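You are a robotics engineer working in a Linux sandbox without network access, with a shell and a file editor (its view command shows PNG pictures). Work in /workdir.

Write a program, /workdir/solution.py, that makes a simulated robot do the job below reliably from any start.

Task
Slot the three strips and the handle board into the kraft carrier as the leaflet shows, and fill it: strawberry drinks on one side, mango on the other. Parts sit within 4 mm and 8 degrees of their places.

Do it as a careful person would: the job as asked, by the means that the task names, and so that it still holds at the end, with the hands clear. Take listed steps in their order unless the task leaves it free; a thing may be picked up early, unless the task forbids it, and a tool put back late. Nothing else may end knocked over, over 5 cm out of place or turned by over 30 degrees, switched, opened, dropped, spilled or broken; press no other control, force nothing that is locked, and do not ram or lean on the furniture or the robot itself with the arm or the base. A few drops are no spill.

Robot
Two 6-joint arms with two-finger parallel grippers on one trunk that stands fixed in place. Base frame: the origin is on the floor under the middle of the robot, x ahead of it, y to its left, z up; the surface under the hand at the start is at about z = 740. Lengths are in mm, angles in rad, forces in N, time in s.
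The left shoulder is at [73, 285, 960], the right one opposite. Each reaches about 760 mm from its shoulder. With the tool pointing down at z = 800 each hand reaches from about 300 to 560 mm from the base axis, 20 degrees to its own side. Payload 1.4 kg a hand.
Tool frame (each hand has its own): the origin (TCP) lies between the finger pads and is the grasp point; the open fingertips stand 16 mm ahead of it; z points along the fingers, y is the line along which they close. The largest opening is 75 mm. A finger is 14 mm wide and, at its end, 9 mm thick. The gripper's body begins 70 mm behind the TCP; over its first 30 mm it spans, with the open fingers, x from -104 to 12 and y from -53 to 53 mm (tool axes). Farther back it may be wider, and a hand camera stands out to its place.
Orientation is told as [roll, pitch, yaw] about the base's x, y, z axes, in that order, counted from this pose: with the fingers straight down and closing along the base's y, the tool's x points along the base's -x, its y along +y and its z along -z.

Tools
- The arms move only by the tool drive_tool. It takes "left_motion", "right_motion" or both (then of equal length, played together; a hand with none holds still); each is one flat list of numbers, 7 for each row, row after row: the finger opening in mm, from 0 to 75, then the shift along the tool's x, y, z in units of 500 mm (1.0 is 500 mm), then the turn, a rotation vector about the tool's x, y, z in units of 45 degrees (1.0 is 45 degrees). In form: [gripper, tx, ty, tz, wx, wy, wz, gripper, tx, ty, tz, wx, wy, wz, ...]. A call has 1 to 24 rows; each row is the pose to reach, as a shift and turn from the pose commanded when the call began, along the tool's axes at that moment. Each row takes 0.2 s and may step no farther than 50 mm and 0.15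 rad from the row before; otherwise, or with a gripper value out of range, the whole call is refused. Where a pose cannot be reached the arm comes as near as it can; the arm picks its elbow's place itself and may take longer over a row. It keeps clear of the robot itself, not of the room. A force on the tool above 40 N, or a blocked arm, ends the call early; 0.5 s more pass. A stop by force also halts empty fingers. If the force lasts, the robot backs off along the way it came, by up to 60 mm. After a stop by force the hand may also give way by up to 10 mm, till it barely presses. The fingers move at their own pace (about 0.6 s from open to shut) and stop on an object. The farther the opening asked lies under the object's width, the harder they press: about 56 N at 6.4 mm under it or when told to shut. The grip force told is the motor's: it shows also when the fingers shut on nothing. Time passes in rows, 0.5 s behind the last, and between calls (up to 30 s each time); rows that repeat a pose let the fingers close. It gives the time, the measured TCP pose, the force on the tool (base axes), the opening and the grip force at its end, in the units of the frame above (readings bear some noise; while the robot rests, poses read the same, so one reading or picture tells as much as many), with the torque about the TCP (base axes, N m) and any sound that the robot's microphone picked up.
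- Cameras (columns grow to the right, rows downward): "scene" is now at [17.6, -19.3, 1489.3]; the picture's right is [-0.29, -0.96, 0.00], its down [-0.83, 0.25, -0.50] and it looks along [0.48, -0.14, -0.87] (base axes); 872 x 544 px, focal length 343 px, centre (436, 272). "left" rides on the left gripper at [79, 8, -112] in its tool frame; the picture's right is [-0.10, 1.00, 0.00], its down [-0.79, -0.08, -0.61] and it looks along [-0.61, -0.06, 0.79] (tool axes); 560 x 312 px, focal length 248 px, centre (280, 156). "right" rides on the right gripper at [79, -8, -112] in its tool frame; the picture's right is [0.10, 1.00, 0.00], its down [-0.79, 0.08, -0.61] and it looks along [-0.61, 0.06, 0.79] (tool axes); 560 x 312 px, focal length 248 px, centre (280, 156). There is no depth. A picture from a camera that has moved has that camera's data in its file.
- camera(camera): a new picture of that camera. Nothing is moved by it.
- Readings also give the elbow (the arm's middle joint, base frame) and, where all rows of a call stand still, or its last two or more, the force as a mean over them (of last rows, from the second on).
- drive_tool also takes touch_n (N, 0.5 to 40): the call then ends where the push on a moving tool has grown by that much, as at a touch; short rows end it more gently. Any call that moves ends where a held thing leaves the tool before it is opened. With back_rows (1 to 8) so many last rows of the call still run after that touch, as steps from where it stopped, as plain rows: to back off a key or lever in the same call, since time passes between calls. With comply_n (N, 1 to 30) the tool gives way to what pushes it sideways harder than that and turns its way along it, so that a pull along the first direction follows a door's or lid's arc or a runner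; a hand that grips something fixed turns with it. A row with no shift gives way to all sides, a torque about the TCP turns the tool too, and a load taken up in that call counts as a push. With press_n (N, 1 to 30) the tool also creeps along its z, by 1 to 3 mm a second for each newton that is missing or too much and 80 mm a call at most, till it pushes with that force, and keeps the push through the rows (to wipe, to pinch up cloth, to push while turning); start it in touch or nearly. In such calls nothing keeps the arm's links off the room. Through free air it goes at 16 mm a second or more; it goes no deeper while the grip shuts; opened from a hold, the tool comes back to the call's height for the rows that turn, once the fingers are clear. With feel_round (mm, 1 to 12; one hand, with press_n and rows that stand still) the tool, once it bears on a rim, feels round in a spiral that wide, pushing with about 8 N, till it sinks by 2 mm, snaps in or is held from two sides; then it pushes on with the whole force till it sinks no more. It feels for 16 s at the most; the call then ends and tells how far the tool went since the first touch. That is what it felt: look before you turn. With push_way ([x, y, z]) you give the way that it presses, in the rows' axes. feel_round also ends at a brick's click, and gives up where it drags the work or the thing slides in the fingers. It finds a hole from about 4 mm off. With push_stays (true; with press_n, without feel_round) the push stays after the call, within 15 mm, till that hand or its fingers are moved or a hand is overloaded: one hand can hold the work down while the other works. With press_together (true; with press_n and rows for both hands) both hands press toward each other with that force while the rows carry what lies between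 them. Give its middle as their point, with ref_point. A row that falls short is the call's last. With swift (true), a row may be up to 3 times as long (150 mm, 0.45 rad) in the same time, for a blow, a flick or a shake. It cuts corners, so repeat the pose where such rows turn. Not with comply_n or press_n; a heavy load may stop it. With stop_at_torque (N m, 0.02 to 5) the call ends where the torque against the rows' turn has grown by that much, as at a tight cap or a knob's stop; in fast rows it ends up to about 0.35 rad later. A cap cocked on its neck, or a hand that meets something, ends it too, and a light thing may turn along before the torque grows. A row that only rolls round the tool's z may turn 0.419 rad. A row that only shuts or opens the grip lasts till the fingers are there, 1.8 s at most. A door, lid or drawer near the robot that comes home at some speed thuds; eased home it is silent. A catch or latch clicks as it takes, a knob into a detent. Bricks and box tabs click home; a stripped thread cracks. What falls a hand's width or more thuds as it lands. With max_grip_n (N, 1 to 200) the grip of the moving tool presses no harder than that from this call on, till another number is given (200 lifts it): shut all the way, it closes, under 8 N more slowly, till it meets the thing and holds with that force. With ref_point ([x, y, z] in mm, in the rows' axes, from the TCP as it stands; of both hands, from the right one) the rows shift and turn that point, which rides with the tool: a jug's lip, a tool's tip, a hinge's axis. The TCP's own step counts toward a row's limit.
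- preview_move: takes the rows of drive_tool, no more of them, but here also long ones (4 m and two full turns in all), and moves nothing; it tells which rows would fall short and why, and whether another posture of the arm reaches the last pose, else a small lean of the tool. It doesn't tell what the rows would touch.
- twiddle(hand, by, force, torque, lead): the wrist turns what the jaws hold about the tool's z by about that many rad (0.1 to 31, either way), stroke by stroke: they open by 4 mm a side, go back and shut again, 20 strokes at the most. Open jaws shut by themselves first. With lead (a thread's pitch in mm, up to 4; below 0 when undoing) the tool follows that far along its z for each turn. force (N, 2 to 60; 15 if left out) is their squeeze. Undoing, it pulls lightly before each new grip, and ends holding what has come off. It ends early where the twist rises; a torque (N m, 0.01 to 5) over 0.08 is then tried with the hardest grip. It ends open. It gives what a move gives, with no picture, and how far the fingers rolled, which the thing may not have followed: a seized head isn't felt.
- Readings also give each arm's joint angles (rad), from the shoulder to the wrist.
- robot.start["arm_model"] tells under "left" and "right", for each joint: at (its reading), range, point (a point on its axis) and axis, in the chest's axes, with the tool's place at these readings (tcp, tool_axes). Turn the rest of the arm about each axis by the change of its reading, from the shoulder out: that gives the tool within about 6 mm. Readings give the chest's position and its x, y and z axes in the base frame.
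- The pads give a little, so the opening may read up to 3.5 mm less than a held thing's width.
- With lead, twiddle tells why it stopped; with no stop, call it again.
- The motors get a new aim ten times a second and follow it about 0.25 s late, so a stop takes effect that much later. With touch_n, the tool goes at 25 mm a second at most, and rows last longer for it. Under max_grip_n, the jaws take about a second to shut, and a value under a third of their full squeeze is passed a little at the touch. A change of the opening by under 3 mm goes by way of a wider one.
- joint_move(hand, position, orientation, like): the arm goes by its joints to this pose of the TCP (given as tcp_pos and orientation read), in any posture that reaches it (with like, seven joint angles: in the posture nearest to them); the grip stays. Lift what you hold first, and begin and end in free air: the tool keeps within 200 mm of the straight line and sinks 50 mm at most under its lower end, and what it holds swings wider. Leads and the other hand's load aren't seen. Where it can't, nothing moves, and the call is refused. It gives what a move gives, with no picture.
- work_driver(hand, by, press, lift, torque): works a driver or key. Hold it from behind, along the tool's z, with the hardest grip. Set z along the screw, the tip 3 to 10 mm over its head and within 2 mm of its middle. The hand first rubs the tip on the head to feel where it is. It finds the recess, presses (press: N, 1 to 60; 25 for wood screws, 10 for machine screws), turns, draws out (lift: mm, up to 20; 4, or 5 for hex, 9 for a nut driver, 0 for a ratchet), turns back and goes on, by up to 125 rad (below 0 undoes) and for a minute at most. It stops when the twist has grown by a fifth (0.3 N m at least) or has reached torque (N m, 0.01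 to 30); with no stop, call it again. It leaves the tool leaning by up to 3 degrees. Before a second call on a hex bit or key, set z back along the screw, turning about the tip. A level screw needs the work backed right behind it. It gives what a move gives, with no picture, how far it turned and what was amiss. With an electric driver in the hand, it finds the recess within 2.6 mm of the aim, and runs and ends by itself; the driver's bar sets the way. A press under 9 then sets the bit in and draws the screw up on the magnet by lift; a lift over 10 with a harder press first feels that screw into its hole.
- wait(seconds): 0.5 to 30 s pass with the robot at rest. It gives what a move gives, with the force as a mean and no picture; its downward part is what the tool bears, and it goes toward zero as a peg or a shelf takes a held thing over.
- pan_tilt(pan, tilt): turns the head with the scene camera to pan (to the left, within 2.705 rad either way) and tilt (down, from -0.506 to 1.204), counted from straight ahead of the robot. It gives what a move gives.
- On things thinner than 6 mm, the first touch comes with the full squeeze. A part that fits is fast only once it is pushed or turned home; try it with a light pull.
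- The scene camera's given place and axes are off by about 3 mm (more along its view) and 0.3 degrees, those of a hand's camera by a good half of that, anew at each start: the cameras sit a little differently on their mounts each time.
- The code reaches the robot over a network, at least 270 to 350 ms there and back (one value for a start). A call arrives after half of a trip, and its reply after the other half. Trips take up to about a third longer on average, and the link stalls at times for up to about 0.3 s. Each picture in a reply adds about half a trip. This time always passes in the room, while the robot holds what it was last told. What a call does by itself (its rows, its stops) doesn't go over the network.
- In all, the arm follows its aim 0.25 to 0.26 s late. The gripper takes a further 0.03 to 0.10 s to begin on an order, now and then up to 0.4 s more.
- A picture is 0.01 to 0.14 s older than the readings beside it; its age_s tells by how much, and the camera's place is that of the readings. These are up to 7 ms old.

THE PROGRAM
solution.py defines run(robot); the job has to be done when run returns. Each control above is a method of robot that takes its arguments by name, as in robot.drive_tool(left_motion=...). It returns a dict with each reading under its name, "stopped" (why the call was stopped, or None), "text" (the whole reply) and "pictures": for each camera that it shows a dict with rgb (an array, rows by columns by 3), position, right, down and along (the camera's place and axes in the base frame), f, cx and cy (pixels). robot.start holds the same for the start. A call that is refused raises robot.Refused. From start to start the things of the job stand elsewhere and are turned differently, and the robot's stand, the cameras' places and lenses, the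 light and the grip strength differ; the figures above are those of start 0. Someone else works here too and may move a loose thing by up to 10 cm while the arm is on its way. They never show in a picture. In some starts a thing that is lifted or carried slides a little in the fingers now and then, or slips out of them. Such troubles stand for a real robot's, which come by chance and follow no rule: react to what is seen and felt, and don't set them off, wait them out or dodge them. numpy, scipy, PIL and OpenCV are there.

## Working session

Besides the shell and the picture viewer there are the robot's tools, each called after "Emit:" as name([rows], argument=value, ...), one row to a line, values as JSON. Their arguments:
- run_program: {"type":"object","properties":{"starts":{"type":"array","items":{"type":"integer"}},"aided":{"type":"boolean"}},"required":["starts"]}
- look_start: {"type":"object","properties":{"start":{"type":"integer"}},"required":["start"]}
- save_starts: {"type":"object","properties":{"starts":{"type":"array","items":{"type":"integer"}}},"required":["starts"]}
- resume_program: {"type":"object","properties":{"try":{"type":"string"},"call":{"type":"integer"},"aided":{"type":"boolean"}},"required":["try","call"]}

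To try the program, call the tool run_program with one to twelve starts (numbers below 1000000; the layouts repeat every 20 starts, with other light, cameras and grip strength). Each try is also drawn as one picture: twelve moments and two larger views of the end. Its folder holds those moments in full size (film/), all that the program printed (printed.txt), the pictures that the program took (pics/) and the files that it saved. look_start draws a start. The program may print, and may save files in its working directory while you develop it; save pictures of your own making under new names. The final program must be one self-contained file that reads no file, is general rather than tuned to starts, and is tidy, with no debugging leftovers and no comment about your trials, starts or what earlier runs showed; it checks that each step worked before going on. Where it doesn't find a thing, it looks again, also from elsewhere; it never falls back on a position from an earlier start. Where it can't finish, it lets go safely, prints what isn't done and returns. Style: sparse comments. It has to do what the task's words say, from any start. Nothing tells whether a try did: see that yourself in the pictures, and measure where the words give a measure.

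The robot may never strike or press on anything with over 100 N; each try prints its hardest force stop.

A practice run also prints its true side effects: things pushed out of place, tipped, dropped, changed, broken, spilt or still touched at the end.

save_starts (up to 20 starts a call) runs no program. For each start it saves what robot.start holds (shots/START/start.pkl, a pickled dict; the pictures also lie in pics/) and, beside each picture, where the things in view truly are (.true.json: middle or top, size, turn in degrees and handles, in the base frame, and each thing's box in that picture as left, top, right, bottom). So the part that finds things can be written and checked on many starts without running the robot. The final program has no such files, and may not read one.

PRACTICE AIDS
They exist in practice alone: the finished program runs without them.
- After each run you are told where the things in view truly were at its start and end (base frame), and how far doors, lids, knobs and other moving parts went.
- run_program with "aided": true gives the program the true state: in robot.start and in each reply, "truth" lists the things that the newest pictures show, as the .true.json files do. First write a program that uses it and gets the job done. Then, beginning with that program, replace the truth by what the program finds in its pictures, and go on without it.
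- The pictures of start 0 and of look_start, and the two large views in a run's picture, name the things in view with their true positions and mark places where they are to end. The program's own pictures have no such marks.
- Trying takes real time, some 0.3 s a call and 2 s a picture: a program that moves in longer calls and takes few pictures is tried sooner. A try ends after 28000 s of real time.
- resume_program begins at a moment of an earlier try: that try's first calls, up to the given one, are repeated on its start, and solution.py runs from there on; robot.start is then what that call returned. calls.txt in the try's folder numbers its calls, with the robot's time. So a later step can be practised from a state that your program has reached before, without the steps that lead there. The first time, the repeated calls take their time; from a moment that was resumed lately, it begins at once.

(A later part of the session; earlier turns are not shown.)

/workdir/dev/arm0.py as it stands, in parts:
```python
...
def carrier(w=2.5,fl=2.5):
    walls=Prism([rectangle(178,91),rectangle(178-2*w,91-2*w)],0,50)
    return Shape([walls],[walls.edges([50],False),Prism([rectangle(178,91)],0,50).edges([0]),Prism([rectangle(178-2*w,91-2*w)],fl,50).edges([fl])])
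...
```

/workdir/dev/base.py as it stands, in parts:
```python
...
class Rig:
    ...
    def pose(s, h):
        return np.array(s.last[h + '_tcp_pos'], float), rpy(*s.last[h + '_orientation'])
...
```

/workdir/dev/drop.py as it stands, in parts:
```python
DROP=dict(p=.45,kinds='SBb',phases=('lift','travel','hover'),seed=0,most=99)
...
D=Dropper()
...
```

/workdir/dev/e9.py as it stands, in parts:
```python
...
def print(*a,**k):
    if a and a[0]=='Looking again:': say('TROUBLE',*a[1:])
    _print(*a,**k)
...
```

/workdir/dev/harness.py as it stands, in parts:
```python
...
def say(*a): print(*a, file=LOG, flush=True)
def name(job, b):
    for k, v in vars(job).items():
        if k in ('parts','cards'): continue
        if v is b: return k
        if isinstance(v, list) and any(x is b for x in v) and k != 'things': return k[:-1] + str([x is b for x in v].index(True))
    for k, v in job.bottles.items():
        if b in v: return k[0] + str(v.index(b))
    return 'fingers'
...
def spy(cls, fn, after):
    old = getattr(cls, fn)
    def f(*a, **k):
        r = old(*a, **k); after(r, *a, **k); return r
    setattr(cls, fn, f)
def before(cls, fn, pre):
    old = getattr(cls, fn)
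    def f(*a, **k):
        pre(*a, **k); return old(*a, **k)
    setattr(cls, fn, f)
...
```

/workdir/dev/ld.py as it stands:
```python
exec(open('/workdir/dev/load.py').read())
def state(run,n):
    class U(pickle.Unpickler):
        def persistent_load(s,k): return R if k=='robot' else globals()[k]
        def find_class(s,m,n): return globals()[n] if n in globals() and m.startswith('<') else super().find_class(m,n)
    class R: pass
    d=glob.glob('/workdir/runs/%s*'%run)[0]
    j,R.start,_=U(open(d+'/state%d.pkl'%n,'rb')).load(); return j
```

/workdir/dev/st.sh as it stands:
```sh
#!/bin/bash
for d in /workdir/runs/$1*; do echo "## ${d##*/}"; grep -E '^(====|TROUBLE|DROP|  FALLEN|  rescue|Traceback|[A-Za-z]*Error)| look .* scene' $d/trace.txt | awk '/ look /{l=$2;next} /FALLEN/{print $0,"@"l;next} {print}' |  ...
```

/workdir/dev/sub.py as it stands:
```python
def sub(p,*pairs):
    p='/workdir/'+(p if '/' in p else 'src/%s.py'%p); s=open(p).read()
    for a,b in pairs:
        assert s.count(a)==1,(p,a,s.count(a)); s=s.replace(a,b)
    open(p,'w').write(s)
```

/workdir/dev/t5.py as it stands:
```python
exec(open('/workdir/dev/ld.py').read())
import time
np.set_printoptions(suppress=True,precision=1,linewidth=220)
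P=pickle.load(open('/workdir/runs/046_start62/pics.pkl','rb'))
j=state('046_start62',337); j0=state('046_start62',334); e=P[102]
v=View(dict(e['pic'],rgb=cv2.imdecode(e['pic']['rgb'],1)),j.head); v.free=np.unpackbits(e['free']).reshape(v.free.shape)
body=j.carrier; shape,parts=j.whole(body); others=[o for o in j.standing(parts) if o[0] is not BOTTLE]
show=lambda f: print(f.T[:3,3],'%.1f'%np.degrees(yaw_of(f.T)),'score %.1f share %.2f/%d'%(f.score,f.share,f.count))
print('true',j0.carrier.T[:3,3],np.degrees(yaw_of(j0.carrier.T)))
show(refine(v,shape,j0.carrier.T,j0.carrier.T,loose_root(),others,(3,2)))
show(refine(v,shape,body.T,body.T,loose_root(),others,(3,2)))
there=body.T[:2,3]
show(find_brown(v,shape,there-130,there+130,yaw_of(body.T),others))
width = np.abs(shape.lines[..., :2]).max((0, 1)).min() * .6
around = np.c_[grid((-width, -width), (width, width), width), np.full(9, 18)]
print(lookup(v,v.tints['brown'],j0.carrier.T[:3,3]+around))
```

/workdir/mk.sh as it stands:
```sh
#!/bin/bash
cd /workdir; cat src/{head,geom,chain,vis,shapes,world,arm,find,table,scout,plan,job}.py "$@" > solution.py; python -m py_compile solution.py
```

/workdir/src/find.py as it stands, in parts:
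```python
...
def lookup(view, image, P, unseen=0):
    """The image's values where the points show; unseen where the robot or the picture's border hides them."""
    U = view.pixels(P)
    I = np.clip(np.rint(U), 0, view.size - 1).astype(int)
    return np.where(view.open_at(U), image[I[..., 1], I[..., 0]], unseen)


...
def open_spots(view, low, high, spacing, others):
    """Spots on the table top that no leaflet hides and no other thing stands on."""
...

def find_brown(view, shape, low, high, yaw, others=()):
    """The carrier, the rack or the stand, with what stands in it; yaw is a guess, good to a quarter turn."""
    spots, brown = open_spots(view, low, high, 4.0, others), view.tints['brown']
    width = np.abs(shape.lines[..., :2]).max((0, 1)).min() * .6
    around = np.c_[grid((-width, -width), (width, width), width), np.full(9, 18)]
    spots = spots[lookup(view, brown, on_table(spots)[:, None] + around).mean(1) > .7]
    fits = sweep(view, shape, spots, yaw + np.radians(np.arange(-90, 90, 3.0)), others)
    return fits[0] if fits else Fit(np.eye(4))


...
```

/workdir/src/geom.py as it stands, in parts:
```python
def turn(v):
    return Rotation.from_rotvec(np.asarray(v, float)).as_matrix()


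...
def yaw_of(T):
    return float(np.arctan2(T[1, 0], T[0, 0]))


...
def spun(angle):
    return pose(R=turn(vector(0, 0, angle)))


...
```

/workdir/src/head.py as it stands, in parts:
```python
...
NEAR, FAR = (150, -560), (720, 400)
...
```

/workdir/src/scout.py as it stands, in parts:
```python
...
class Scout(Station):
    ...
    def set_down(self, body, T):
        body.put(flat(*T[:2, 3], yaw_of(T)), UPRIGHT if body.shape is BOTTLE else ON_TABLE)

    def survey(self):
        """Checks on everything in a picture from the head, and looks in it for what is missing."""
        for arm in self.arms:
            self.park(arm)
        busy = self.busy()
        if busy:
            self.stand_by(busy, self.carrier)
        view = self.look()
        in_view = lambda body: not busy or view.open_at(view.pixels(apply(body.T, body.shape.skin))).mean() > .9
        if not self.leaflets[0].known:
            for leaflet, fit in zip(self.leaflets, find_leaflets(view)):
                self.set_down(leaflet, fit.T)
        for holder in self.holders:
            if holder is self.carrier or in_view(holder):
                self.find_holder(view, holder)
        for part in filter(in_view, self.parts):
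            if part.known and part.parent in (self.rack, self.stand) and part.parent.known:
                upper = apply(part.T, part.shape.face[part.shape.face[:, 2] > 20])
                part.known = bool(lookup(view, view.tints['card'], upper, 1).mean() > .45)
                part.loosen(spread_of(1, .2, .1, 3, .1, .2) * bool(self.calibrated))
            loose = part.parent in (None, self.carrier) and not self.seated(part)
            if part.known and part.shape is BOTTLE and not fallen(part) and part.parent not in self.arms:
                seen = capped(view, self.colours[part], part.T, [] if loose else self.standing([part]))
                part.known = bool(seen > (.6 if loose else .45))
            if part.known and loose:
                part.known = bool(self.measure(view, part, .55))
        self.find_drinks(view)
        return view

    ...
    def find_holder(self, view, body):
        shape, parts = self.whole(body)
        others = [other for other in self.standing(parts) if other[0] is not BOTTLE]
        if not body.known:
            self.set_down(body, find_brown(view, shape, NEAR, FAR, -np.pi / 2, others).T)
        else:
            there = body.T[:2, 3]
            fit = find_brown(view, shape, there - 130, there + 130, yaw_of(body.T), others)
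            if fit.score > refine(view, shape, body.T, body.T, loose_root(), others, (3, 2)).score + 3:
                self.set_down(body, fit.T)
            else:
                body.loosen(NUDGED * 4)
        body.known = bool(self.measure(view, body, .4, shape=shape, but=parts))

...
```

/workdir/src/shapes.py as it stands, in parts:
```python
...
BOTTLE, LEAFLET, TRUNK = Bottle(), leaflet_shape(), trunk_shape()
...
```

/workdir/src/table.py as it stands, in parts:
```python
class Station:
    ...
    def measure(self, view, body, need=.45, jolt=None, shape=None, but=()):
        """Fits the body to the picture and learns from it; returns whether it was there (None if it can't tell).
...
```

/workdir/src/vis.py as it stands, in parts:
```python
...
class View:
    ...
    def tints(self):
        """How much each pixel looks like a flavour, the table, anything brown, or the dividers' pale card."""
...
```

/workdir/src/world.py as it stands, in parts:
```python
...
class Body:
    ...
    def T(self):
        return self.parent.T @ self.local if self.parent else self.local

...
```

```bash
cd /workdir && cp -r src old/src_j && python - <<'E'
exec(open('dev/sub.py').read())
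sub('find',('''def find_brown(view, shape, low, high, yaw, others=()):
    """The carrier, the rack or the stand, with what stands in it; yaw is a guess, good to a quarter turn."""
    spots, brown = open_spots(view, low, high, 4.0, others), view.tints['brown']
''','''def find_brown(view, shape, low, high, yaw, others=(), filled=False):
    """The carrier, the rack or the stand, with what stands in it; yaw is a guess, good to a quarter turn."""
    spots, tinted = open_spots(view, low, high, 4.0, others), 1 - view.tints['table'] if filled else view.tints['brown']
'''),('spots[lookup(view, brown, on_table','spots[lookup(view, tinted, on_table'))
sub('scout',('''        if not body.known:
            self.set_down(body, find_brown(view, shape, NEAR, FAR, -np.pi / 2, others).T)
        else:
            there = body.T[:2, 3]
            fit = find_brown(view, shape, there - 130, there + 130, yaw_of(body.T), others)
''','''        filled, there = any(part.shape is BOTTLE for part in parts), body.T[:2, 3]
        if not body.known:
            self.set_down(body, find_brown(view, shape, NEAR, FAR, yaw_of(body.T), others, filled).T)
        else:
            fit = find_brown(view, shape, there - 130, there + 130, yaw_of(body.T), others, filled)
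'''),('self.measure(view, body, .4, shape=shape, but=parts)','self.measure(view, body, .5 if body is self.carrier else .4, shape=shape, but=parts)'))
E
cat src/world.py src/plan.py; grep -n "class Group" -A25 src/shapes.py
```

```text
class Belief:
    """A Kalman filter over everything that is uncertain: joints, camera mounts and the poses of things."""

    def __init__(self):
        self.x, self.P, self.bodies = np.zeros(STATES), np.zeros((STATES, STATES)), []
        self.used = 0

    def reserve(self, sigma):
        block = np.arange(self.used, self.used + len(sigma))
        self.used += len(sigma)
        self.P[block, block] = np.square(sigma)
        return block

    def learn(self, J, info, pull, floor=0.0):
        """Takes in a measurement of J @ error, given in information form."""
        S = J @ self.P @ J.T + floor
        K = self.P @ J.T @ np.linalg.inv(np.eye(len(J)) + info @ S)
        self.x += K @ pull
        self.P -= K @ info @ J @ self.P
        self.P = (self.P + self.P.T) / 2
        for body in self.bodies:
            body.local = body.local @ step(self.x[body.block])
            self.x[body.block] = 0


def sigmas(x, y, z, roll, pitch, yaw):
    """Millimetres and degrees as one vector of mm and rad."""
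    return np.r_[x, y, z, np.radians([roll, pitch, yaw])]


def carry(T):
    """Maps a small step of a frame to the step of a frame that rides on it at T."""
    A, Rt = np.zeros((6, 6)), T[:3, :3].T
    A[:3, :3] = A[3:, 3:] = Rt
    A[:3, 3:] = Rt @ np.cross(T[:3, 3], np.eye(3))
    return A


def spread_of(*sizes, about=np.eye(4)):
    """The covariance of a pose that is unsure by so many mm and degrees along and round the axes of about."""
    A = carry(inverse(about)) * sigmas(*sizes)
    return A @ A.T


class Body:
    """An uncertain pose, on its own or riding on a parent (a hand or another body)."""

    def __init__(self, belief, shape=None):
        self.belief, self.shape, self.block = belief, shape, belief.reserve(np.zeros(6))
        self.parent, self.local, self.known = None, np.eye(4), False
        belief.bodies.append(self)

    @property
    def T(self):
        return self.parent.T @ self.local if self.parent else self.local

    def jacobian(self):
        J = carry(self.local) @ self.parent.jacobian() if self.parent else np.zeros((6, STATES))
        J[:, self.block] += np.eye(6)
        return J

    def against(self, other):
        return self.jacobian() - carry(inverse(other.T) @ self.T) @ other.jacobian()

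    def put(self, T, spread, parent=None):
        self.parent, self.local, self.known = parent, T, True
        self.belief.P[self.block] = self.belief.P[:, self.block] = 0
        self.loosen(spread)

    def loosen(self, spread):
        self.belief.P[np.ix_(self.block, self.block)] += spread

    def hand_to(self, parent):
        F = np.eye(STATES)
        F[self.block] = self.against(parent) if parent else self.jacobian()
        self.parent, self.local = parent, inverse(parent.T) @ self.T if parent else self.T
        self.belief.P = F @ self.belief.P @ F.T

    def tie(self, other, T, sigma):
        """Learns that this body is at T on the other one."""
        info = np.diag(1 / np.square(sigma))
        self.belief.learn(self.against(other), info, info @ unstep(inverse(self.T) @ other.T @ T))


TILTS, SWINGS = np.radians(np.arange(-14, 57, 7)), np.radians(np.arange(-105, 106, 15))
SHORTS = np.array([0.0, 16.0])  # a hand that can't get down behind the handle lets a bottle slide the last bit
USELESS = -50.0


def heading(T):
    """Which way a hand faces."""
    return np.arctan2(-T[0, 1], T[1, 1])


def backed(T, height):
    """Poses of the hand drawn back upward, within the plane of its pads."""
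    out, y = np.array(T), T[..., :3, 1]
    out[..., :3, 3] += height * unit(Z - y * y[..., 2:])
    return out


def span(shape, grip):
    """How wide a part is between the fingers."""
    if shape is BOTTLE:
        return 24.8 if grip[2, 3] > 70 else 38.4
    return CARD if abs(grip[1, 1]) > .7 else 54.0


def opening(width):
    """How far the fingers open on their way to a part that is so wide."""
    return width + (19.5 if width == CARD else 13 if 30 < width < 50 else 17)


def fall(T, width):
    """How much higher than T the hand has to let go, so that its fingers stay off the table."""
    balls = carried(T[None], hand_balls(opening(width)))[0]
    return np.clip(TABLE - (balls[:, 2] - balls[:, 3]).min(), 0, 14)


def cap_grip(tilt):
    """The hand's pose on a bottle's cap, with the fingertips just clear of its shoulder."""
    overlap = np.maximum((7.2 - 7 * np.abs(np.sin(tilt))) / np.cos(tilt), 3)
    return hand_pose((0, 0, 81.7), 0, tilt) @ pose(vector(1, 0, overlap - 14.5))


def top_grips(shape, places=None):
    """Grips on a card's top edge, and how well each is liked."""
    height, usual = (51, (10,)) if shape is STRIP else (106, (-35, -18, 0, 15))
    flip, tilt, along = np.reshape(np.meshgrid((0, np.pi), np.arange(-10, 71, 5), places or usual), (3, -1))
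    liking = -abs(tilt - 12) / 10 - np.maximum(tilt - 45, 0) / 5 - abs(along) / 25
    return spun(flip) @ hand_pose(vector(along, 0, height), 0, np.radians(tilt)), liking


def bottle_holds(draw):
    """Random grips on a bottle's cap, from which it can go straight to its place, and round its body."""
    yield spun(draw(0, 2 * np.pi)) @ cap_grip(draw(TILTS[0], TILTS[-1])), 6
    yield spun(draw(0, 2 * np.pi)) @ hand_pose(Z * 50, 0, draw(.87, 1.0)) @ pose(Z * -3), -2
    for _ in range(3):
        height, tilt, back = draw(8, 56), draw(.7, 2.5), draw(3, 9)
        grips = spun(draw(0, 2 * np.pi)) @ hand_pose(vector(0, 0, height), 0, tilt * np.sign(draw(-1, 1)))
        yield grips @ pose(vector(0, 0, -back)), -6 - abs(height - 40) / 7 - 3 * abs(tilt - np.pi / 2) - back / 2


def card_holds(shape, draw):
    """Random pinches of a card's top, ends and foot, square or askew, and grips across it for when it lies flat."""
    end, flip = shape.lines[..., 0].max(), lambda: spun(np.pi * (draw(0, 1) < .5))
    side, along, tilt = np.sign(draw(-1, 1)), draw(8, 28), draw(-.2, 1.2)
    top = (side * along, shape.lines[..., 2].max() - 2.5, tilt, 6 - 5 * abs(tilt - .2) - along / 25)
    ends = (side * (end - 3), draw(14, 40), draw(-.9, .9) - side * np.pi / 2, -1)
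    for x, z, tilt, liking in (top, ends, (draw(-30, 30), 3, np.pi + draw(-.6, .6), -1)):
        skew = draw(-.6, .6) * (draw(0, 1) < .7)
        grips = flip() @ hand_pose(vector(x, 0, z), 0, tilt) @ pose(Z * 6, turn(vector(skew, 0, 0))) @ pose(Z * -6)
        yield grips, liking - 10 * abs(skew)
    along, tilt, depth = draw(16, 34) if shape is STRIP else draw(68, 77), draw(-.3, .5), np.maximum(draw(-10, 6), -.5)
    inward = draw(0, 1) < .4
    across = pose(vector(along * side, 0, 27), turn(X * np.pi / 2))
    across = across @ hand_pose(vector(0, 0, -depth), np.pi * ((side < 0) ^ inward))
    grips = flip() @ across @ pose(vector(0, 0, -5 * abs(tilt)), turn(vector(0, -tilt, 0))) @ pose(Z * -15)
    yield grips, np.minimum(depth, 3) - 10 * abs(tilt) - 4 - 9 * inward


class Planner(Scout):
    """Chooses hands, grips and places. Grips are poses of the hand in the part's frame."""

    def __init__(self, robot):
        super().__init__(robot)
        self.cell, self.troubles, self.snags = None, 0, []

    def rate(self, arm, poses, rise, width, but=()):
        """How good each pose of the hand is, by its room to the joints' limits and to the things.

        Poses like those that have failed count less, and after a trouble chance has a say too.
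        """
        q, room = arm.solve(np.concatenate([poses, backed(poses, rise)]))
        room, value = room.reshape(2, -1).min(0), np.full(len(poses), -99.0)
        good = np.flatnonzero(room > .02)
        if len(good):
            free = self.clearance(arm, q[good], width, but)[:, 0]
            value[good] = np.where(free > 1, 25 * np.minimum(room[good], .2) + .4 * np.minimum(free, 10), -99)
        for snag in self.snags:
            value -= 8 * (np.linalg.norm((poses - snag)[:, :3] * (1, 1, 1, 1 / 40), axis=(1, 2)) < .8)
        return value + self.random.normal(0, .3 * min(self.troubles, 4), len(value))

    def rate_seats(self, arm, part, seats, grips):
        """How good each seat is with each grip."""
        if not seats:
            return np.full((1, len(grips)), -99.0)
        poses = np.array([self.carrier.T @ seat @ G for seat in seats for G in grips])
        width, but = (34, [part]) if part.shape is BOTTLE else (12, [part, self.carrier, *self.strips])
        return self.rate(arm, poses, 68, width, but).reshape(len(seats), -1)

    def plan_card(self, card):
        """The worth of the best way to take an upright card straight to its place, the hand for it and its grip.

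        A card has play in its slot, so a hand that can hardly reach it may lean a little.
        """
        grips, liking = top_grips(card.shape)
        options, pinches = [], grips[:, :3, 3] + 8 * grips[:, :3, 2]
        for arm in self.arms:
            onward = liking + self.rate_seats(arm, card, self.open_seats(card), grips).max(0)
            for lean in (0, -4, 4, -8, 8):
                leant = pose(pinches, turn(X * np.radians(lean))) @ pose(-pinches) @ grips
                value = onward + self.rate(arm, card.T @ leant, 30, 22, [card]) - abs(lean) / 2
                options.append((value.max(), arm, leant[value.argmax()]))
        return max(options, key=lambda option: option[0])

    def plan_rescue(self, part, T, least=USELESS):
        """The same for getting any hold of a part that lies or leans at T, with grips liked at least so well."""
        count, dislike, steepest = (2000, 12, .38) if part.shape is BOTTLE else (800, 2, .85)
        options, draw = [(-99, None, None)], lambda low, high: self.random.uniform(low, high, count)
        for grips, liking in bottle_holds(draw) if part.shape is BOTTLE else card_holds(part.shape, draw):
            poses = T @ grips
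            slant = np.abs(poses[:, 2, 1])
            liking = liking - dislike * slant
            k = np.flatnonzero((poses[:, 2, 2] < -.5) & (slant < steepest) & (liking > least))
            for arm in self.arms if len(k) else ():
                value = self.rate(arm, poses[k], 40, opening(span(part.shape, grips[0])), [part]) + liking[k]
                options.append((value.max(), arm, grips[k[value.argmax()]]))
        return max(options, key=lambda option: option[0])

    def cap_grips(self, T, rise, width, but):
        """For each hand and tilt, how good the best heading is for holding a bottle at T, and that grip."""
        worths, best = [], []
        for arm in self.arms:
            grips = spun(arm.bearing(T) - yaw_of(T) + SWINGS) @ cap_grip(TILTS)[:, None]
            value = self.rate(arm, T @ grips.reshape(-1, 4, 4), rise, width, but).reshape(len(TILTS), -1)
            value -= .5 * np.abs(SWINGS) + 2 * np.abs(TILTS - .25)[:, None]
            worths.append(value.max(1))
            best.append(grips[np.arange(len(TILTS)), value.argmax(1)])
        return np.concatenate(worths), np.concatenate(best)

    def cell_grips(self, cell, but):
        """For each hand and tilt, how good it is for putting a bottle into the cell."""
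        return np.max([self.cap_grips(raised(self.carrier.T @ cell, h), 70, 34, but)[0] - h / 2 for h in SHORTS], 0)

    def plan_bottle(self, bottles):
        """Which of these upright bottles of one flavour to take next, the hand for it and its grip; or None."""
        cells = self.open_seats(bottles[0])
        if not cells:
            return None
        picks = [self.cap_grips(b.T, 50, 42, [b]) for b in bottles]
        places = [self.cell_grips(cell, bottles) for cell in cells]
        total = np.array([[pick[0] + place for place in places] for pick in picks])
        i, j = max(zip(*linear_sum_assignment(-total.max(2))), key=lambda pair: total[pair].max())
        k = total[i, j].argmax()
        if total[i, j, k] < USELESS:
            i, k = np.unravel_index(np.argmax([pick[0] for pick in picks]), (len(picks), 2 * len(TILTS)))
        self.cell = cells[j]
        return (bottles[i], self.arms[k // len(TILTS)], picks[i][1][k]) if picks[i][0][k] > USELESS else None

    def plan_any(self, part):
        value, arm, grip = (-99, None, None) if part.shape is BOTTLE or fallen(part) else self.plan_card(part)
        if value < USELESS:
            value, arm, grip = self.plan_rescue(part, part.T)
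        return (part, arm, grip) if value > USELESS else None

    def choices(self):
        """Plans for the next part, the most pressing first: what lies in the carrier, the cards, the drinks."""
        waiting = [part for part in self.parts if not self.seated(part)]
        yield from (self.plan_any(part) for part in waiting if part.known and part.parent is self.carrier)
        if waiting[0].shape is not BOTTLE:
            cards = [part for part in waiting if part.known and self.due(part)]
            yield from map(self.plan_any, sorted(cards, key=fallen))
            return
        for bottles in self.bottles.values():
            bottles = [b for b in bottles if b.known and b in waiting]
            if not all(map(fallen, bottles)):
                yield self.plan_bottle([b for b in bottles if not fallen(b)])
            yield from map(self.plan_any, bottles)

    def due(self, part):
        return all(map(self.seated, {STRIP: [], BOARD: self.strips, BOTTLE: self.cards}[part.shape]))

    def plan_seat(self, arm):
        """The seat for what the hand holds, as it now sits in the fingers; or None."""
        part, seats, grip, liking = arm.load, self.open_seats(arm.load), inverse(arm.load.local), 0
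        if not seats or not self.due(part) or grip[2, 3] < 2 * part.shape.middle[2] - 14:
            return None
        if part.shape is BOTTLE:
            ahead = arm.bearing(self.carrier.T) - yaw_of(self.carrier.T) - heading(grip)
            swings, meant = np.radians(np.arange(-110, 111, 5)), seats[0] if self.cell is None else self.cell
            liking = -.5 * (np.abs(swings) + SHORTS[:, None])
            liking = np.ravel([liking - 20 * (not np.allclose(cell, meant)) for cell in seats])
            seats = [raised(cell, h) @ spun(ahead + a) for cell in seats for h in SHORTS for a in swings]
        value = self.rate_seats(arm, part, seats, [grip])[:, 0] + liking
        return seats[value.argmax()] if value.max() > USELESS else None

    def clear_spots(self, view, radius):
        """Spots on the table with nothing but its bare top round them."""
        spots, disc = grid((240, -420), (540, 320), 12.0), grid((-4, -4), (4, 4), 1) / 4
        disc = np.pad(radius * disc[np.linalg.norm(disc, axis=1) <= 1], ((0, 0), (0, 1)))
        spots = spots[lookup(view, view.tints['table'], on_table(spots)[:, None] + disc, 1).min(1) > .3]
        spots = spots[np.minimum(self.clutter.gap(on_table(spots)), self.clutter.inland(spots)) > radius + 4]
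        for shape, T in self.standing([arm.load for arm in self.arms]):
            spots = spots[gap(shape, T, on_table(spots, 15)) > radius + 6]
        return spots

    def onward(self, part, T, cells):
        """How well a part could be taken on from the pose T; cells tells how each cap grip suits the carrier."""
        if T[2, 2] < .9:
            return self.plan_rescue(part, T, -4 if part.shape is BOTTLE else USELESS)[0]
        return 30 + (self.cap_grips(T, 50, 42, [part])[0] + cells).max() if part.shape is BOTTLE else -15

    def plan_rest(self, arm):
        """A pose on the table for what the hand holds, from which it can best be taken on; or None."""
        part, grip, options, cells = arm.load, inverse(arm.load.local), [(-200, None)], np.full(2 * len(TILTS), -20)
        if part.shape is BOTTLE:
            rests = [pose(R=turn(Y * a)) @ spun(-heading(grip)) for a in (0, np.pi / 2, -np.pi / 2)]
            for cell in self.open_seats(part):
                cells = np.maximum(cells, self.cell_grips(cell, [part]))
        else:
            rests = [pose(R=turn(X * a)) for a in (0, np.pi / 2, -np.pi / 2)]
        view = self.look()
        for rest in rests:
            spots = self.clear_spots(view, 28 if part.shape is BOTTLE and rest[2, 2] > .9 else part.shape.radius)
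            if (rest @ grip)[2, 2] > -.4 or not len(spots):
                continue
            rest = pose(np.r_[-apply(rest, part.shape.middle)[:2], part.shape.depth(rest[None, :3, :3])]) @ rest
            spots = self.random.choice(spots, 1200)
            poses = pose(on_table(spots)) @ spun(self.random.uniform(-np.pi, np.pi, len(spots))) @ rest
            hands = raised(poses @ grip, 2 + fall(poses[0] @ grip, arm.span))
            value = self.rate(arm, hands, 50, opening(arm.span), [part])
            value += np.minimum(self.clutter.inland(spots), 120) / 30 - np.hypot(*(spots - arm.T[:2, 3]).T) / 100
            order = np.argsort(-value)[:np.sum(value > USELESS)]
            firsts = np.sort(np.unique(spots[order] // 45 @ (1, 100), return_index=True)[1])
            for k in [*order[firsts[:40]], *order[1:50:5]]:
                options.append((value[k] + self.onward(part, poses[k], cells), poses[k]))
        return max(options, key=lambda option: option[0])[1]

    def plan_hand_over(self, giver):
        """A pose in the open for the card that the hand holds, and the other hand's grip on its top edge; or None."""
        card, taker, held = giver.load, self.other(giver), inverse(giver.load.local)
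        grips, value = top_grips(card.shape, (-24, -12, 12, 22) if card.shape is STRIP else None)
        between = apart(carried(grips, hand_balls(22)), carried(held[None], hand_balls(giver.span)))
        value += np.maximum(self.rate_seats(taker, card, self.open_seats(card), grips).max(0), -20)
        value += .4 * np.minimum(between, 40) - 99 * (between < 20)
        options = [(USELESS, None)]
        for k in np.argsort(-value)[:12:2]:
            R = Rotation.from_quat(self.random.normal(size=(8000, 4))).as_matrix()
            poses = pose(self.random.uniform((290, -90, 930), (410, 90, 1010), (8000, 3)) - R @ card.shape.middle, R)
            mine, its = (poses @ held)[:, :3, 2], (poses @ grips[k])[:, :3, 2]
            poses = poses[(np.maximum(mine[:, 2], its[:, 2]) < -.2) & ((its - mine)[:, 1] * giver.side > 0)]
            if value[k] < USELESS or not len(poses):
                continue
            given, room = giver.solve(poses @ held)
            worth = value[k] + 25 * np.minimum(room, .25) - 99 * (room < .08)
            for distance, need in ((0, 12), (100, self.MARGIN + 28)):
                q, room = taker.solve(poses @ grips[k] @ pose(Z * -distance))
                bulks = [np.delete(arm.bulk(arm.as_read(at)), np.s_[15:21] if distance == 0 else [], 1)[:, 3:]
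                         for arm, at in ((giver, given), (taker, q))]
                worth += 12 * np.minimum(room, .25) - 99 * ((room < .08) | (apart(*bulks) < need))
            options.append((worth.max(), (poses[worth.argmax()], grips[k])))
        return max(options, key=lambda option: option[0])[1]
82:class Group(Shape):
83-    def __init__(self, parts):
84-        super().__init__([], [apply(T, shape.lines) for shape, T in parts], parts[0][0].slabs)
85-        self.parts = parts
86-
87-    def edges(self, eye):
88-        return np.vstack([apply(T, shape.edges(apply(inverse(T), eye))) for shape, T in self.parts])
89-
90-    def hides(self, eye, P):
91-        return hidden(eye, P, self.parts)
92-
93-
94-class Card(Shape):
95-    """A piece of card that stands on its lower edge, its length along x; face holds points spread over it."""
96-
97-    def __init__(self, half_outline, slabs, holes=()):
98-        outline = half_outline + [(-x, z) for x, z in half_outline[::-1]]
99-        solid = Prism([outline, *holes], -CARD / 2, CARD / 2, pose(R=turn(X * np.pi / 2)))
100-        super().__init__([solid], [solid.edges()], slabs, beads([(x, 0, z) for x, z in outline + outline[:1]], 10, 2))
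101-        x, z = np.meshgrid(np.linspace(-.92, .92, 8) * self.box[1][0], np.linspace(.07, 1.93, 6) * self.box[1][2])
102-        points = vector(x.ravel(), 0, z.ravel())
103-        self.face = points[solid.hides(Y * 1e4, points - 5 * Y)]
104-
105-
106-def carrier_shape():
107-    outer, inner = rectangle(178, 91), rectangle(172.2, 85.3)
```

```bash
cd /workdir && python - <<'E'
exec(open('dev/sub.py').read())
sub('scout',('NEAR, FAR, yaw_of(body.T), others, filled)','NEAR, FAR, -np.pi / 2, others, filled)'),
('''        for part in filter(in_view, self.parts):
            if part.known and part.parent in (self.rack, self.stand) and part.parent.known:
''','''        for part in filter(in_view, self.parts):
            if part.parent in self.holders and not part.parent.known:
                continue
            if part.known and part.parent in (self.rack, self.stand):
'''))
E
./mk.sh; cat dev/load.py; sed -i 's/yaw_of(body.T),others))$/yaw_of(body.T),others,True))/' dev/t5.py; cat >> dev/t5.py <<'E'
t=time.time(); show(find_brown(v,shape,NEAR,FAR,-np.pi/2,others,True)); print(time.time()-t)
E
python dev/t5.py
```

```text
import os
for f in 'head geom chain vis shapes world arm find table scout plan job'.split():
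    if os.path.exists(f'/workdir/src/{f}.py'): exec(compile(open(f'/workdir/src/{f}.py').read(),f,'exec'))
exec(open('/workdir/dev/tools.py').read())
true [426.3  70.8 739.9] -86.53474639004111
[426.   70.5 740.4] -86.7 score 161.1 share 0.76/349
[446.7  42.6 740.3] -80.6 score -19.8 share 0.24/340
[425.9  70.4 740.6] -86.7 score 159.5 share 0.76/350
[1.  0.1 0.  1.  0.9 1.  0.5 0.  0. ]
[426.   70.4 740.5] -86.7 score 160.1 share 0.76/350
1.5797147750854492
```

```bash
cd /workdir && cat > dev/cfg.py <<'E'
DROP.update(p=0); MOST=7
SHIFT={'strip1':(50,-60,.2),'s2':(-40,70,-.15),'m1':(20,-25,.05)}
BLIND=[]
def _shift(j,a):
    n=name(j,a.load); s=SHIFT.pop(n,None)
    if s:
        say('==== SHIFT',s); T=j.carrier.local; j.carrier.local=pose((s[0],s[1],0))@T@spun(s[2])
        if n=='m1': BLIND.append(1)
def _shift_after(r,j,a,goal):
    if a.load and D.phase=='travel': _shift(j,a)
spy(Station,'travel',_shift_after)
before(Station,'stand_by',lambda j,a,b: say('==== STANDBY',name(j,a.load),a.hand))
def _blind(r,j,v,b):
    if b is j.carrier and BLIND and v.camera is j.head: BLIND.pop(); b.known=False; say('==== BLIND')
spy(Scout,'find_holder',_blind)
E
dev/mk
```

```text
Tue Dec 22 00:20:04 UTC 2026
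```

Emit:
run_program(starts=[62,63], aided=true)

```text
start 62: the program ran to its end; ended at 850 s after 387 calls; force stops 0; side effects: none; picture: runs/047_start62/film.png
truly, at the start (base frame, mm): kraft drinks carrier middle [423.0, 74.0, 765.0], turned -87.0 degrees; cross strip middle [370.0, 235.0, 771.0], turned -90.0 degrees; cross strip middle [415.0, 235.0, 771.0], turned -90.0 degrees; cross strip middle [460.0, 235.0, 771.0], turned -90.0 degrees; handle board middle [537.0, 180.0, 798.0], turned -90.0 degrees; strawberry drink middle [421.0, -85.0, 782.0], turned 165.0 degrees; strawberry drink middle [577.0, -206.0, 782.0], turned -144.0 degrees; strawberry drink middle [365.0, -220.0, 782.0], turned -1.0 degrees; strawberry drink middle [520.0, -39.0, 782.0], turned -92.0 degrees; mango drink middle [368.0, -154.0, 782.0], turned -79.0 degrees; mango drink middle [311.0, 73.0, 782.0], turned -21.0 degrees; mango drink middle [490.0, -177.0, 782.0], turned -30.0 degrees; mango drink middle [483.0, -109.0, 782.0], turned -90.0 degrees; double-sided tape roll middle [395.0, -325.0, 752.0], turned -90.0 degrees; narrow hub middle [515.0, -350.0, 793.0], turned -90.0 degrees; tape dispenser middle [424.0, -490.0, 785.0], turned -90.0 degrees
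truly, at the end (base frame, mm): kraft drinks carrier middle [425.0, 72.0, 765.0], turned -87.0 degrees; cross strip middle [422.0, 115.0, 771.0], turned 3.0 degrees; cross strip middle [425.0, 72.0, 771.0], turned 3.0 degrees; cross strip middle [427.0, 28.0, 771.0], turned 4.0 degrees; handle board middle [425.0, 72.0, 798.0], turned -86.0 degrees; strawberry drink middle [399.0, 135.0, 786.0], turned 174.0 degrees; strawberry drink middle [402.0, 93.0, 786.0], turned -149.0 degrees; strawberry drink middle [406.0, 47.0, 786.0], turned 56.0 degrees; strawberry drink middle [406.0, 5.0, 786.0], turned -76.0 degrees; mango drink middle [446.0, 94.0, 786.0], turned -20.0 degrees; mango drink middle [449.0, 51.0, 786.0], turned 23.0 degrees; mango drink middle [444.0, 140.0, 786.0], turned 1.0 degrees; mango drink middle [452.0, 9.0, 786.0], turned -138.0 degrees; double-sided tape roll middle [395.0, -325.0, 752.0], turned -90.0 degrees; tape dispenser middle [424.0, -490.0, 785.0], turned -90.0 degrees; narrow hub middle [515.0, -350.0, 793.0], turned -90.0 degrees
truly, parts that move: door lever turns from 0 (shut) to 40 (open) degrees: -0 at the start, -0 to -0 on the way, -0 at the end
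Looking again: a thing is not where it was
Looking again: a thing is not where it was
call 315 stopped: stopped in row 8 (right hand): the held thing left the tool; the commanded pose is now the measured one
Looking again: a part slipped out of the fingers
The carrier is built and filled.
seated 12 cpu 231

start 63: the program ran to its end; ended at 864 s after 396 calls; force stops 0; side effects: none; picture: runs/047_start63/film.png
truly, at the start (base frame, mm): kraft drinks carrier middle [306.0, 44.0, 765.0], turned -88.0 degrees; cross strip middle [270.0, 235.0, 771.0], turned -90.0 degrees; cross strip middle [315.0, 235.0, 771.0], turned -90.0 degrees; cross strip middle [360.0, 235.0, 771.0], turned -90.0 degrees; handle board middle [437.0, 180.0, 798.0], turned -90.0 degrees; strawberry drink middle [402.0, 72.0, 782.0], turned 2.0 degrees; strawberry drink middle [369.0, -99.0, 782.0], turned -46.0 degrees; strawberry drink middle [328.0, -213.0, 782.0], turned 42.0 degrees; strawberry drink middle [220.0, -23.0, 782.0], turned 179.0 degrees; mango drink middle [420.0, 0.0, 782.0], turned -53.0 degrees; mango drink middle [255.0, -160.0, 782.0], turned 31.0 degrees; mango drink middle [416.0, -177.0, 782.0], turned 94.0 degrees; mango drink middle [485.0, -199.0, 782.0], turned -148.0 degrees; tape dispenser middle [324.0, -490.0, 785.0], turned -90.0 degrees; narrow hub middle [415.0, -350.0, 793.0], turned -90.0 degrees; double-sided tape roll middle [295.0, -325.0, 752.0], turned -90.0 degrees
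truly, at the end (base frame, mm): kraft drinks carrier middle [304.0, 47.0, 765.0], turned -88.0 degrees; cross strip middle [303.0, 90.0, 771.0], turned 2.0 degrees; cross strip middle [304.0, 46.0, 771.0], turned 2.0 degrees; cross strip middle [305.0, 3.0, 771.0], turned 2.0 degrees; handle board middle [304.0, 46.0, 798.0], turned -88.0 degrees; strawberry drink middle [286.0, -18.0, 786.0], turned -95.0 degrees; strawberry drink middle [282.0, 113.0, 786.0], turned -34.0 degrees; strawberry drink middle [284.0, 24.0, 786.0], turned -171.0 degrees; strawberry drink middle [283.0, 69.0, 786.0], turned -45.0 degrees; mango drink middle [326.0, 68.0, 786.0], turned -9.0 degrees; mango drink middle [329.0, -19.0, 786.0], turned 51.0 degrees; mango drink middle [327.0, 25.0, 786.0], turned 79.0 degrees; mango drink middle [323.0, 110.0, 786.0], turned -118.0 degrees; tape dispenser middle [324.0, -490.0, 785.0], turned -90.0 degrees; double-sided tape roll middle [295.0, -325.0, 752.0], turned -90.0 degrees; narrow hub middle [415.0, -350.0, 793.0], turned -90.0 degrees
truly, parts that move: door lever turns from 0 (shut) to 40 (open) degrees: -0 at the start, -0 to -0 on the way, -0 at the end
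Looking again: a thing is not where it was
Looking again: a thing is not where it was
Looking again: a thing is not where it was
The carrier is built and filled.
seated 12 cpu 223
```

```bash
cd /workdir && dev/st.sh 047; grep -n "BLIND" -A40 runs/047_start63/trace.txt | cut -c1-170 | head -70
```

```text
## 047_start62
PICK strip0 l; INSERT strip0 l; PICK strip1 l; INSERT strip1 l; SHIFT (50, -60, 0.2)
TROUBLE a thing is not where it was
STANDBY strip1 left
INSERT strip1 l; PICK strip2 l; INSERT strip2 l; PICK board l; INSERT board l; PICK s2 r; INSERT s2 r; SHIFT (-40, 70, -0.15)
TROUBLE a thing is not where it was
STANDBY s2 right
INSERT s2 r; PICK s1 l; INSERT s1 l; PICK s0 l; INSERT s0 l; PICK s3 r; INSERT s3 r; PICK m3 r; INSERT m3 r; PICK m0 l; INSERT m0 l; PICK m1 r; TROUBLE a part slipped out of the fingers
PICK m1 r; INSERT m1 r; SHIFT (20, -25, 0.05)
PICK m2 l; INSERT m2 l; BLIND

## 047_start63
PICK strip0 l; INSERT strip0 l; PICK strip1 l; INSERT strip1 l; SHIFT (50, -60, 0.2)
TROUBLE a thing is not where it was
STANDBY strip1 left
INSERT strip1 l; PICK strip2 l; INSERT strip2 l; PICK board l; INSERT board l; PICK s1 l; INSERT s1 l; PICK s3 l; INSERT s3 l; PICK s0 r; INSERT s0 r; PICK s2 r; INSERT s2 r; SHIFT (-40, 70, -0.15)
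TROUBLE a thing is not where it was
STANDBY s2 right
INSERT s2 r; PICK m0 l; INSERT m0 l; PICK m3 r; INSERT m3 r; PICK m1 r; INSERT m1 r; SHIFT (20, -25, 0.05)
TROUBLE a thing is not where it was
STANDBY m1 right
BLIND
INSERT m1 r; PICK m2 l; INSERT m2 l; 
946:==== BLIND
947-     rack ok 0.73/50 [-0.06 -0.01 -0.09 | -0.0 -0.0 -0.1]
948-     stand ok 0.85/48 [0.59 -0.01 0.03 | 0.0 0.0 -0.0]
949-     m2 ok 0.77/70 [-0.00 0.02 -0.00 | -0.0 -0.0 0.0]
950- look 100 left call 343
951-     carrier ok 0.73/314 0.73/314 [0.02 0.25 -2.96 | -0.4 0.2 -0.0]
952-CHECKPOINT 343 cpu 196
953-==== INSERT m1 right
954- travel right [353.7  23.5 921.9] yaw 4 tilt 0 miss 0.8
955- look 101 right call 345
956-     locate ok 0.58/571 [0.08 -0.09 0.43 | -0.0 0.0 0.0]
957-     strip0 none 0.53/19 
958-     strip1 none 0.51/20 
959-     strip2 FAIL 0.49/22 
960-     board ok 0.63/108 0.61/116 [0.15 -1.20 0.25 | -0.2 0.0 0.0]
961-     carrier ok 0.55/411 0.58/417 [0.02 0.15 0.88 | 0.1 0.1 -0.0]
962-     m1 ok 0.71/61 0.76/60 [-0.04 -0.03 0.03 | -0.1 -0.0 0.0]
963-  slide right [336.8  22.4 897.8] err [0.7 1.4 1. ] 0.3° F [2.4, 1.9, -0.5] w 23.1
964-   unsure 1.09
965-  slide right [332.8  22.3 891.8] err [-1.   0.5 -1.2] 0.2° F [2.0, 1.9, 0.3] w 23.1
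966- look 102 right call 348
967-     strip0 FAIL 0.44/25 
968-     strip1 none 0.60/23 
969-     strip2 none 0.57/26 
970-     board none 0.62/115 
971-     carrier ok 0.57/563 0.59/569 [-1.45 0.55 0.80 | 0.1 0.2 0.0]
972-     m1 ok 0.63/41 0.75/40 [0.01 -0.02 -0.06 | -0.0 -0.0 0.0]
973-   off [-1.53 -1.47 56.90 | -0.4 -0.0 0.1]
974-  slide right [332.8  22.3 880.8] err [-0.8  0.6 -0. ] 0.3° F [-2.0, -1.0, -0.1] w 23.1
975-   off [-1.03 0.18 47.96 | -0.1 0.0 0.2]
976-  slide right [332.8  22.4 870.8] err [ 0.1 -0.6 -2.6] 0.5° F [-0.8, -0.3, 0.9] w 23.1
977-   off [-0.14 -1.08 35.40 | -0.4 0.3 -0.2]
978-  slide right [332.8  22.4 852.8] err [-0.1 -0.1 -2.8] 0.4° F [1.0, 1.2, 0.3] w 23.1
979-   off [-0.55 -0.38 17.21 | -0.2 0.3 -0.1]
980-  slide right [332.7  22.4 831.8] err [0.3 0.1 1. ] 0.1° F [2.9, 2.5, 3.9] w 23.1
981-   off [0.12 0.16 0.04 | 0.0 0.1 0.0]
982- look 103 right call 353
983-     strip0 ok 0.62/15 0.66/14 [-0.33 0.06 -0.55 | -0.1 0.1 -0.1]
984-     strip1 none 0.58/28 
985-     strip2 none 0.56/31 
986-     board none 0.62/138 
```

```bash
cd /workdir && cat > dev/cfg.py <<'E'
DROP.update(p=.6,kinds='SB',phases=('lift','travel','hover'),seed=3,most=2); MOST=8; STOP=5
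before(Station,'stand_by',lambda j,a,b: say('==== STANDBY',name(j,a.load),a.hand))
E
dev/mk
```

```text
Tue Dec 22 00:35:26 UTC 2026
```

Emit:
run_program(starts=[64,65], aided=true)

```text
start 64: the program ran to its end; ended at 668 s after 279 calls; force stops 0; side effects: drinks strip1 is still touched; picture: runs/048_start64/film.png
truly, at the start (base frame, mm): kraft drinks carrier middle [369.0, -96.0, 765.0], turned -136.0 degrees; cross strip middle [320.0, 85.0, 771.0], turned -90.0 degrees; cross strip middle [365.0, 85.0, 771.0], turned -90.0 degrees; cross strip middle [410.0, 85.0, 771.0], turned -90.0 degrees; handle board middle [487.0, 30.0, 798.0], turned -90.0 degrees; strawberry drink middle [468.0, -395.0, 782.0], turned -66.0 degrees; strawberry drink middle [414.0, -232.0, 782.0], turned -66.0 degrees; strawberry drink middle [389.0, -301.0, 782.0], turned -155.0 degrees; strawberry drink middle [477.0, -247.0, 782.0], turned 177.0 degrees; mango drink middle [300.0, -315.0, 782.0], turned 97.0 degrees; mango drink middle [302.0, -227.0, 782.0], turned -84.0 degrees; mango drink middle [361.0, -374.0, 782.0], turned 16.0 degrees; mango drink middle [476.0, -312.0, 782.0], turned 0.0 degrees; double-sided tape roll middle [345.0, -475.0, 752.0], turned -90.0 degrees; narrow hub middle [465.0, -500.0, 793.0], turned -90.0 degrees; leaflet middle [625.0, -46.0, 873.0], turned -89.0 degrees
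truly, at the end (base frame, mm): kraft drinks carrier middle [362.0, -111.0, 765.0], turned -135.0 degrees; cross strip middle [419.0, 55.0, 908.0], turned -22.0 degrees; cross strip middle [392.0, -81.0, 771.0], turned 136.0 degrees; cross strip middle [362.0, -111.0, 771.0], turned -45.0 degrees; handle board middle [487.0, 30.0, 798.0], turned -90.0 degrees; strawberry drink middle [468.0, -395.0, 782.0], turned -66.0 degrees; strawberry drink middle [414.0, -232.0, 782.0], turned -66.0 degrees; strawberry drink middle [389.0, -301.0, 782.0], turned -155.0 degrees; strawberry drink middle [477.0, -247.0, 782.0], turned 177.0 degrees; mango drink middle [300.0, -315.0, 782.0], turned 97.0 degrees; mango drink middle [302.0, -227.0, 782.0], turned -84.0 degrees; mango drink middle [361.0, -374.0, 782.0], turned 16.0 degrees; mango drink middle [476.0, -312.0, 782.0], turned 0.0 degrees; leaflet middle [625.0, -46.0, 873.0], turned -89.0 degrees; double-sided tape roll middle [345.0, -475.0, 752.0], turned -90.0 degrees; narrow hub middle [465.0, -500.0, 793.0], turned -90.0 degrees
truly, parts that move: light switch rocker turns from -7 (shut) to 7 (open) degrees: 7 at the start, 7 to 7 on the way, 7 at the end
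inject travel call 21
Looking again: a part slipped out of the fingers
inject hover call 41
Looking again: a part slipped out of the fingers
Looking again: a part is not in its place
Looking again: there is no spot to put a part down on
Looking again: there is no spot to put a part down on
Looking again: there is no spot to put a part down on
Looking again: there is no spot to put a part down on
Looking again: there is no spot to put a part down on
Looking again: there is no spot to put a part down on
Looking again: there is no spot to put a part down on
Looking again: there is no spot to put a part down on
seated 2 cpu 164

start 65: the program ran to its end; ended at 439 s after 194 calls; force stops 0; side effects: none; picture: runs/048_start65/film.png
truly, at the start (base frame, mm): kraft drinks carrier middle [413.0, -79.0, 765.0], turned -87.0 degrees; cross strip middle [370.0, 85.0, 771.0], turned -90.0 degrees; cross strip middle [415.0, 85.0, 771.0], turned -90.0 degrees; cross strip middle [460.0, 85.0, 771.0], turned -90.0 degrees; handle board middle [537.0, 30.0, 798.0], turned -90.0 degrees; strawberry drink middle [323.0, -170.0, 782.0], turned -68.0 degrees; strawberry drink middle [428.0, -378.0, 782.0], turned 72.0 degrees; strawberry drink middle [431.0, -297.0, 782.0], turned -31.0 degrees; strawberry drink middle [500.0, -259.0, 782.0], turned 124.0 degrees; mango drink middle [347.0, -239.0, 782.0], turned 72.0 degrees; mango drink middle [509.0, -110.0, 782.0], turned 12.0 degrees; mango drink middle [499.0, -173.0, 782.0], turned -97.0 degrees; mango drink middle [502.0, -410.0, 782.0], turned 39.0 degrees; double-sided tape roll middle [395.0, -475.0, 752.0], turned -90.0 degrees; narrow hub middle [515.0, -500.0, 793.0], turned -90.0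 degrees; leaflet middle [663.0, -87.0, 873.0], turned -87.0 degrees
truly, at the end (base frame, mm): kraft drinks carrier middle [413.0, -79.0, 765.0], turned -88.0 degrees; cross strip middle [412.0, -35.0, 771.0], turned 2.0 degrees; cross strip middle [413.0, -79.0, 771.0], turned 2.0 degrees; cross strip middle [415.0, -122.0, 771.0], turned -178.0 degrees; handle board middle [413.0, -78.0, 798.0], turned -88.0 degrees; strawberry drink middle [394.0, -145.0, 786.0], turned -52.0 degrees; strawberry drink middle [428.0, -378.0, 782.0], turned 72.0 degrees; strawberry drink middle [431.0, -297.0, 782.0], turned -31.0 degrees; strawberry drink middle [500.0, -259.0, 782.0], turned 124.0 degrees; mango drink middle [347.0, -239.0, 782.0], turned 72.0 degrees; mango drink middle [509.0, -110.0, 782.0], turned 12.0 degrees; mango drink middle [499.0, -173.0, 782.0], turned -97.0 degrees; mango drink middle [502.0, -410.0, 782.0], turned 39.0 degrees; leaflet middle [663.0, -87.0, 873.0], turned -87.0 degrees; double-sided tape roll middle [395.0, -475.0, 752.0], turned -90.0 degrees; narrow hub middle [515.0, -500.0, 793.0], turned -90.0 degrees
inject lift call 51
Looking again: a part slipped out of the fingers
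inject hover call 103
Looking again: a part has turned in the fingers
seated 5 cpu 114
```

```bash
cd /workdir && dev/st.sh 048; grep -n "CHECKPOINT" runs/048_start64/trace.txt | tail -22; ls runs/048_start64/film
```

```text
## 048_start64
PICK strip0 r; INSERT strip0 r; DROP (('travel'), 0.4271559929255263) 5 14
TROUBLE a part slipped out of the fingers
 FALLEN STRIP card 1 [373.6 22.4 800.8] axis [-0.2 0.4 0.9] 0.72/30 truth off 8 cpu 2 @6
 FALLEN STRIP card 2 [377.7 22.8 796.7] axis [-0.2 0.4 0.9] 0.80/91 truth off 11 cpu 4 @6
PICK strip1 r; INSERT strip1 r; DROP (('hover'), 0.43914801216787114) 2 5
TROUBLE a part slipped out of the fingers
 FALLEN STRIP card 1 [346.2 7.9 750.2] axis [-1. -0.1 0. ] 0.90/36 truth off 10 cpu 2 @12
 FALLEN STRIP card 2 [347.3 8.2 750.1] axis [-1. -0.1 -0. ] 0.88/75 truth off 11 cpu 4 @12
 FALLEN STRIP card 1 [417.5 -68.5 791.2] axis [ 0.8 -0.6 -0.2] 0.63/24 truth off 17 cpu 2 @12
 FALLEN STRIP card 2 [410.7 -64.4 796.6] axis [-0.6 0.2 0.8] 0.65/91 truth off 10 cpu 4 @12
 rescue 14.9 right [-12.3 0. 51.5]
PICK strip1 r; INSERT strip1 r; TROUBLE a part is not in its place
 FALLEN STRIP card 1 [413. -60.9 780.3] axis [ 0.8 -0.1 -0.6] 0.63/20 truth off 12 cpu 2 @26
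 FALLEN STRIP card 2 [417.3 -62.3 769.5] axis [-0.1 0. -1. ] 0.79/42 truth off 11 cpu 5 @26
 rescue 10.2 left [17.8 0. 3. ]
PICK strip1 l; HANDOVER strip1 left [409.8 -33.5 939.7]
INSERT strip1 r; PICK strip2 l; INSERT strip2 l;  rescue 3.1 right [-15.6 13.1 27. ]
PICK strip0 r; HANDOVER strip0 right [324.4 0.7 924.6]
ASIDE strip0 left
TROUBLE there is no spot to put a part down on
STANDBY strip0 left
ASIDE strip0 left
TROUBLE there is no spot to put a part down on
STANDBY strip0 left
ASIDE strip0 left
TROUBLE there is no spot to put a part down on
STANDBY strip0 left
ASIDE strip0 left
TROUBLE there is no spot to put a part down on
STANDBY strip0 left
ASIDE strip0 left
TROUBLE there is no spot to put a part down on
STANDBY strip0 left
ASIDE strip0 left
TROUBLE there is no spot to put a part down on
STANDBY strip0 left
ASIDE strip0 left
TROUBLE there is no spot to put a part down on
STANDBY strip0 left
ASIDE strip0 left
TROUBLE there is no spot to put a part down on

## 048_start65
PICK strip0 l; INSERT strip0 l; PICK strip1 r; DROP (('lift'), 0.2319706552455898) 1 8
TROUBLE a part slipped out of the fingers
 FALLEN STRIP card 1 [422.6 87.4 770.9] axis [ 0. -0. 1.] 0.73/23 truth off 8 cpu 2 @14
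 FALLEN STRIP card 2 [423.9 86.6 771.6] axis [ 0. -0. 1.] 0.53/63 truth off 9 cpu 4 @14
 FALLEN STRIP card 3 [423. 86.2 770.2] axis [ 0. -0. 1.] 0.63/49 truth off 8 cpu 7 @14
PICK strip1 l; INSERT strip1 l; PICK strip2 r; INSERT strip2 r; DROP (('hover'), 0.3614865914688235) 1 5
TROUBLE a part has turned in the fingers
STANDBY strip2 right
INSERT strip2 r; PICK board l; INSERT board l; PICK s0 r; INSERT s0 r; 
302:CHECKPOINT 118 cpu 89
330:CHECKPOINT 138 cpu 95
376:CHECKPOINT 161 cpu 104
403:CHECKPOINT 174 cpu 107
459:CHECKPOINT 195 cpu 118
483:CHECKPOINT 207 cpu 121
509:CHECKPOINT 225 cpu 126
513:CHECKPOINT 226 cpu 128
529:CHECKPOINT 231 cpu 131
533:CHECKPOINT 232 cpu 132
570:CHECKPOINT 243 cpu 140
574:CHECKPOINT 244 cpu 141
589:CHECKPOINT 249 cpu 144
593:CHECKPOINT 250 cpu 146
608:CHECKPOINT 255 cpu 148
612:CHECKPOINT 256 cpu 149
646:CHECKPOINT 266 cpu 157
650:CHECKPOINT 267 cpu 157
666:CHECKPOINT 272 cpu 160
670:CHECKPOINT 273 cpu 160
686:CHECKPOINT 278 cpu 164
690:CHECKPOINT 279 cpu 164
00_0s.png
01_48s.png
02_85s.png
03_140s.png
04_218s.png
05_304s.png
06_411s.png
07_555s.png
08_614s.png
09_630s.png
10_658s.png
11_668s.png
```

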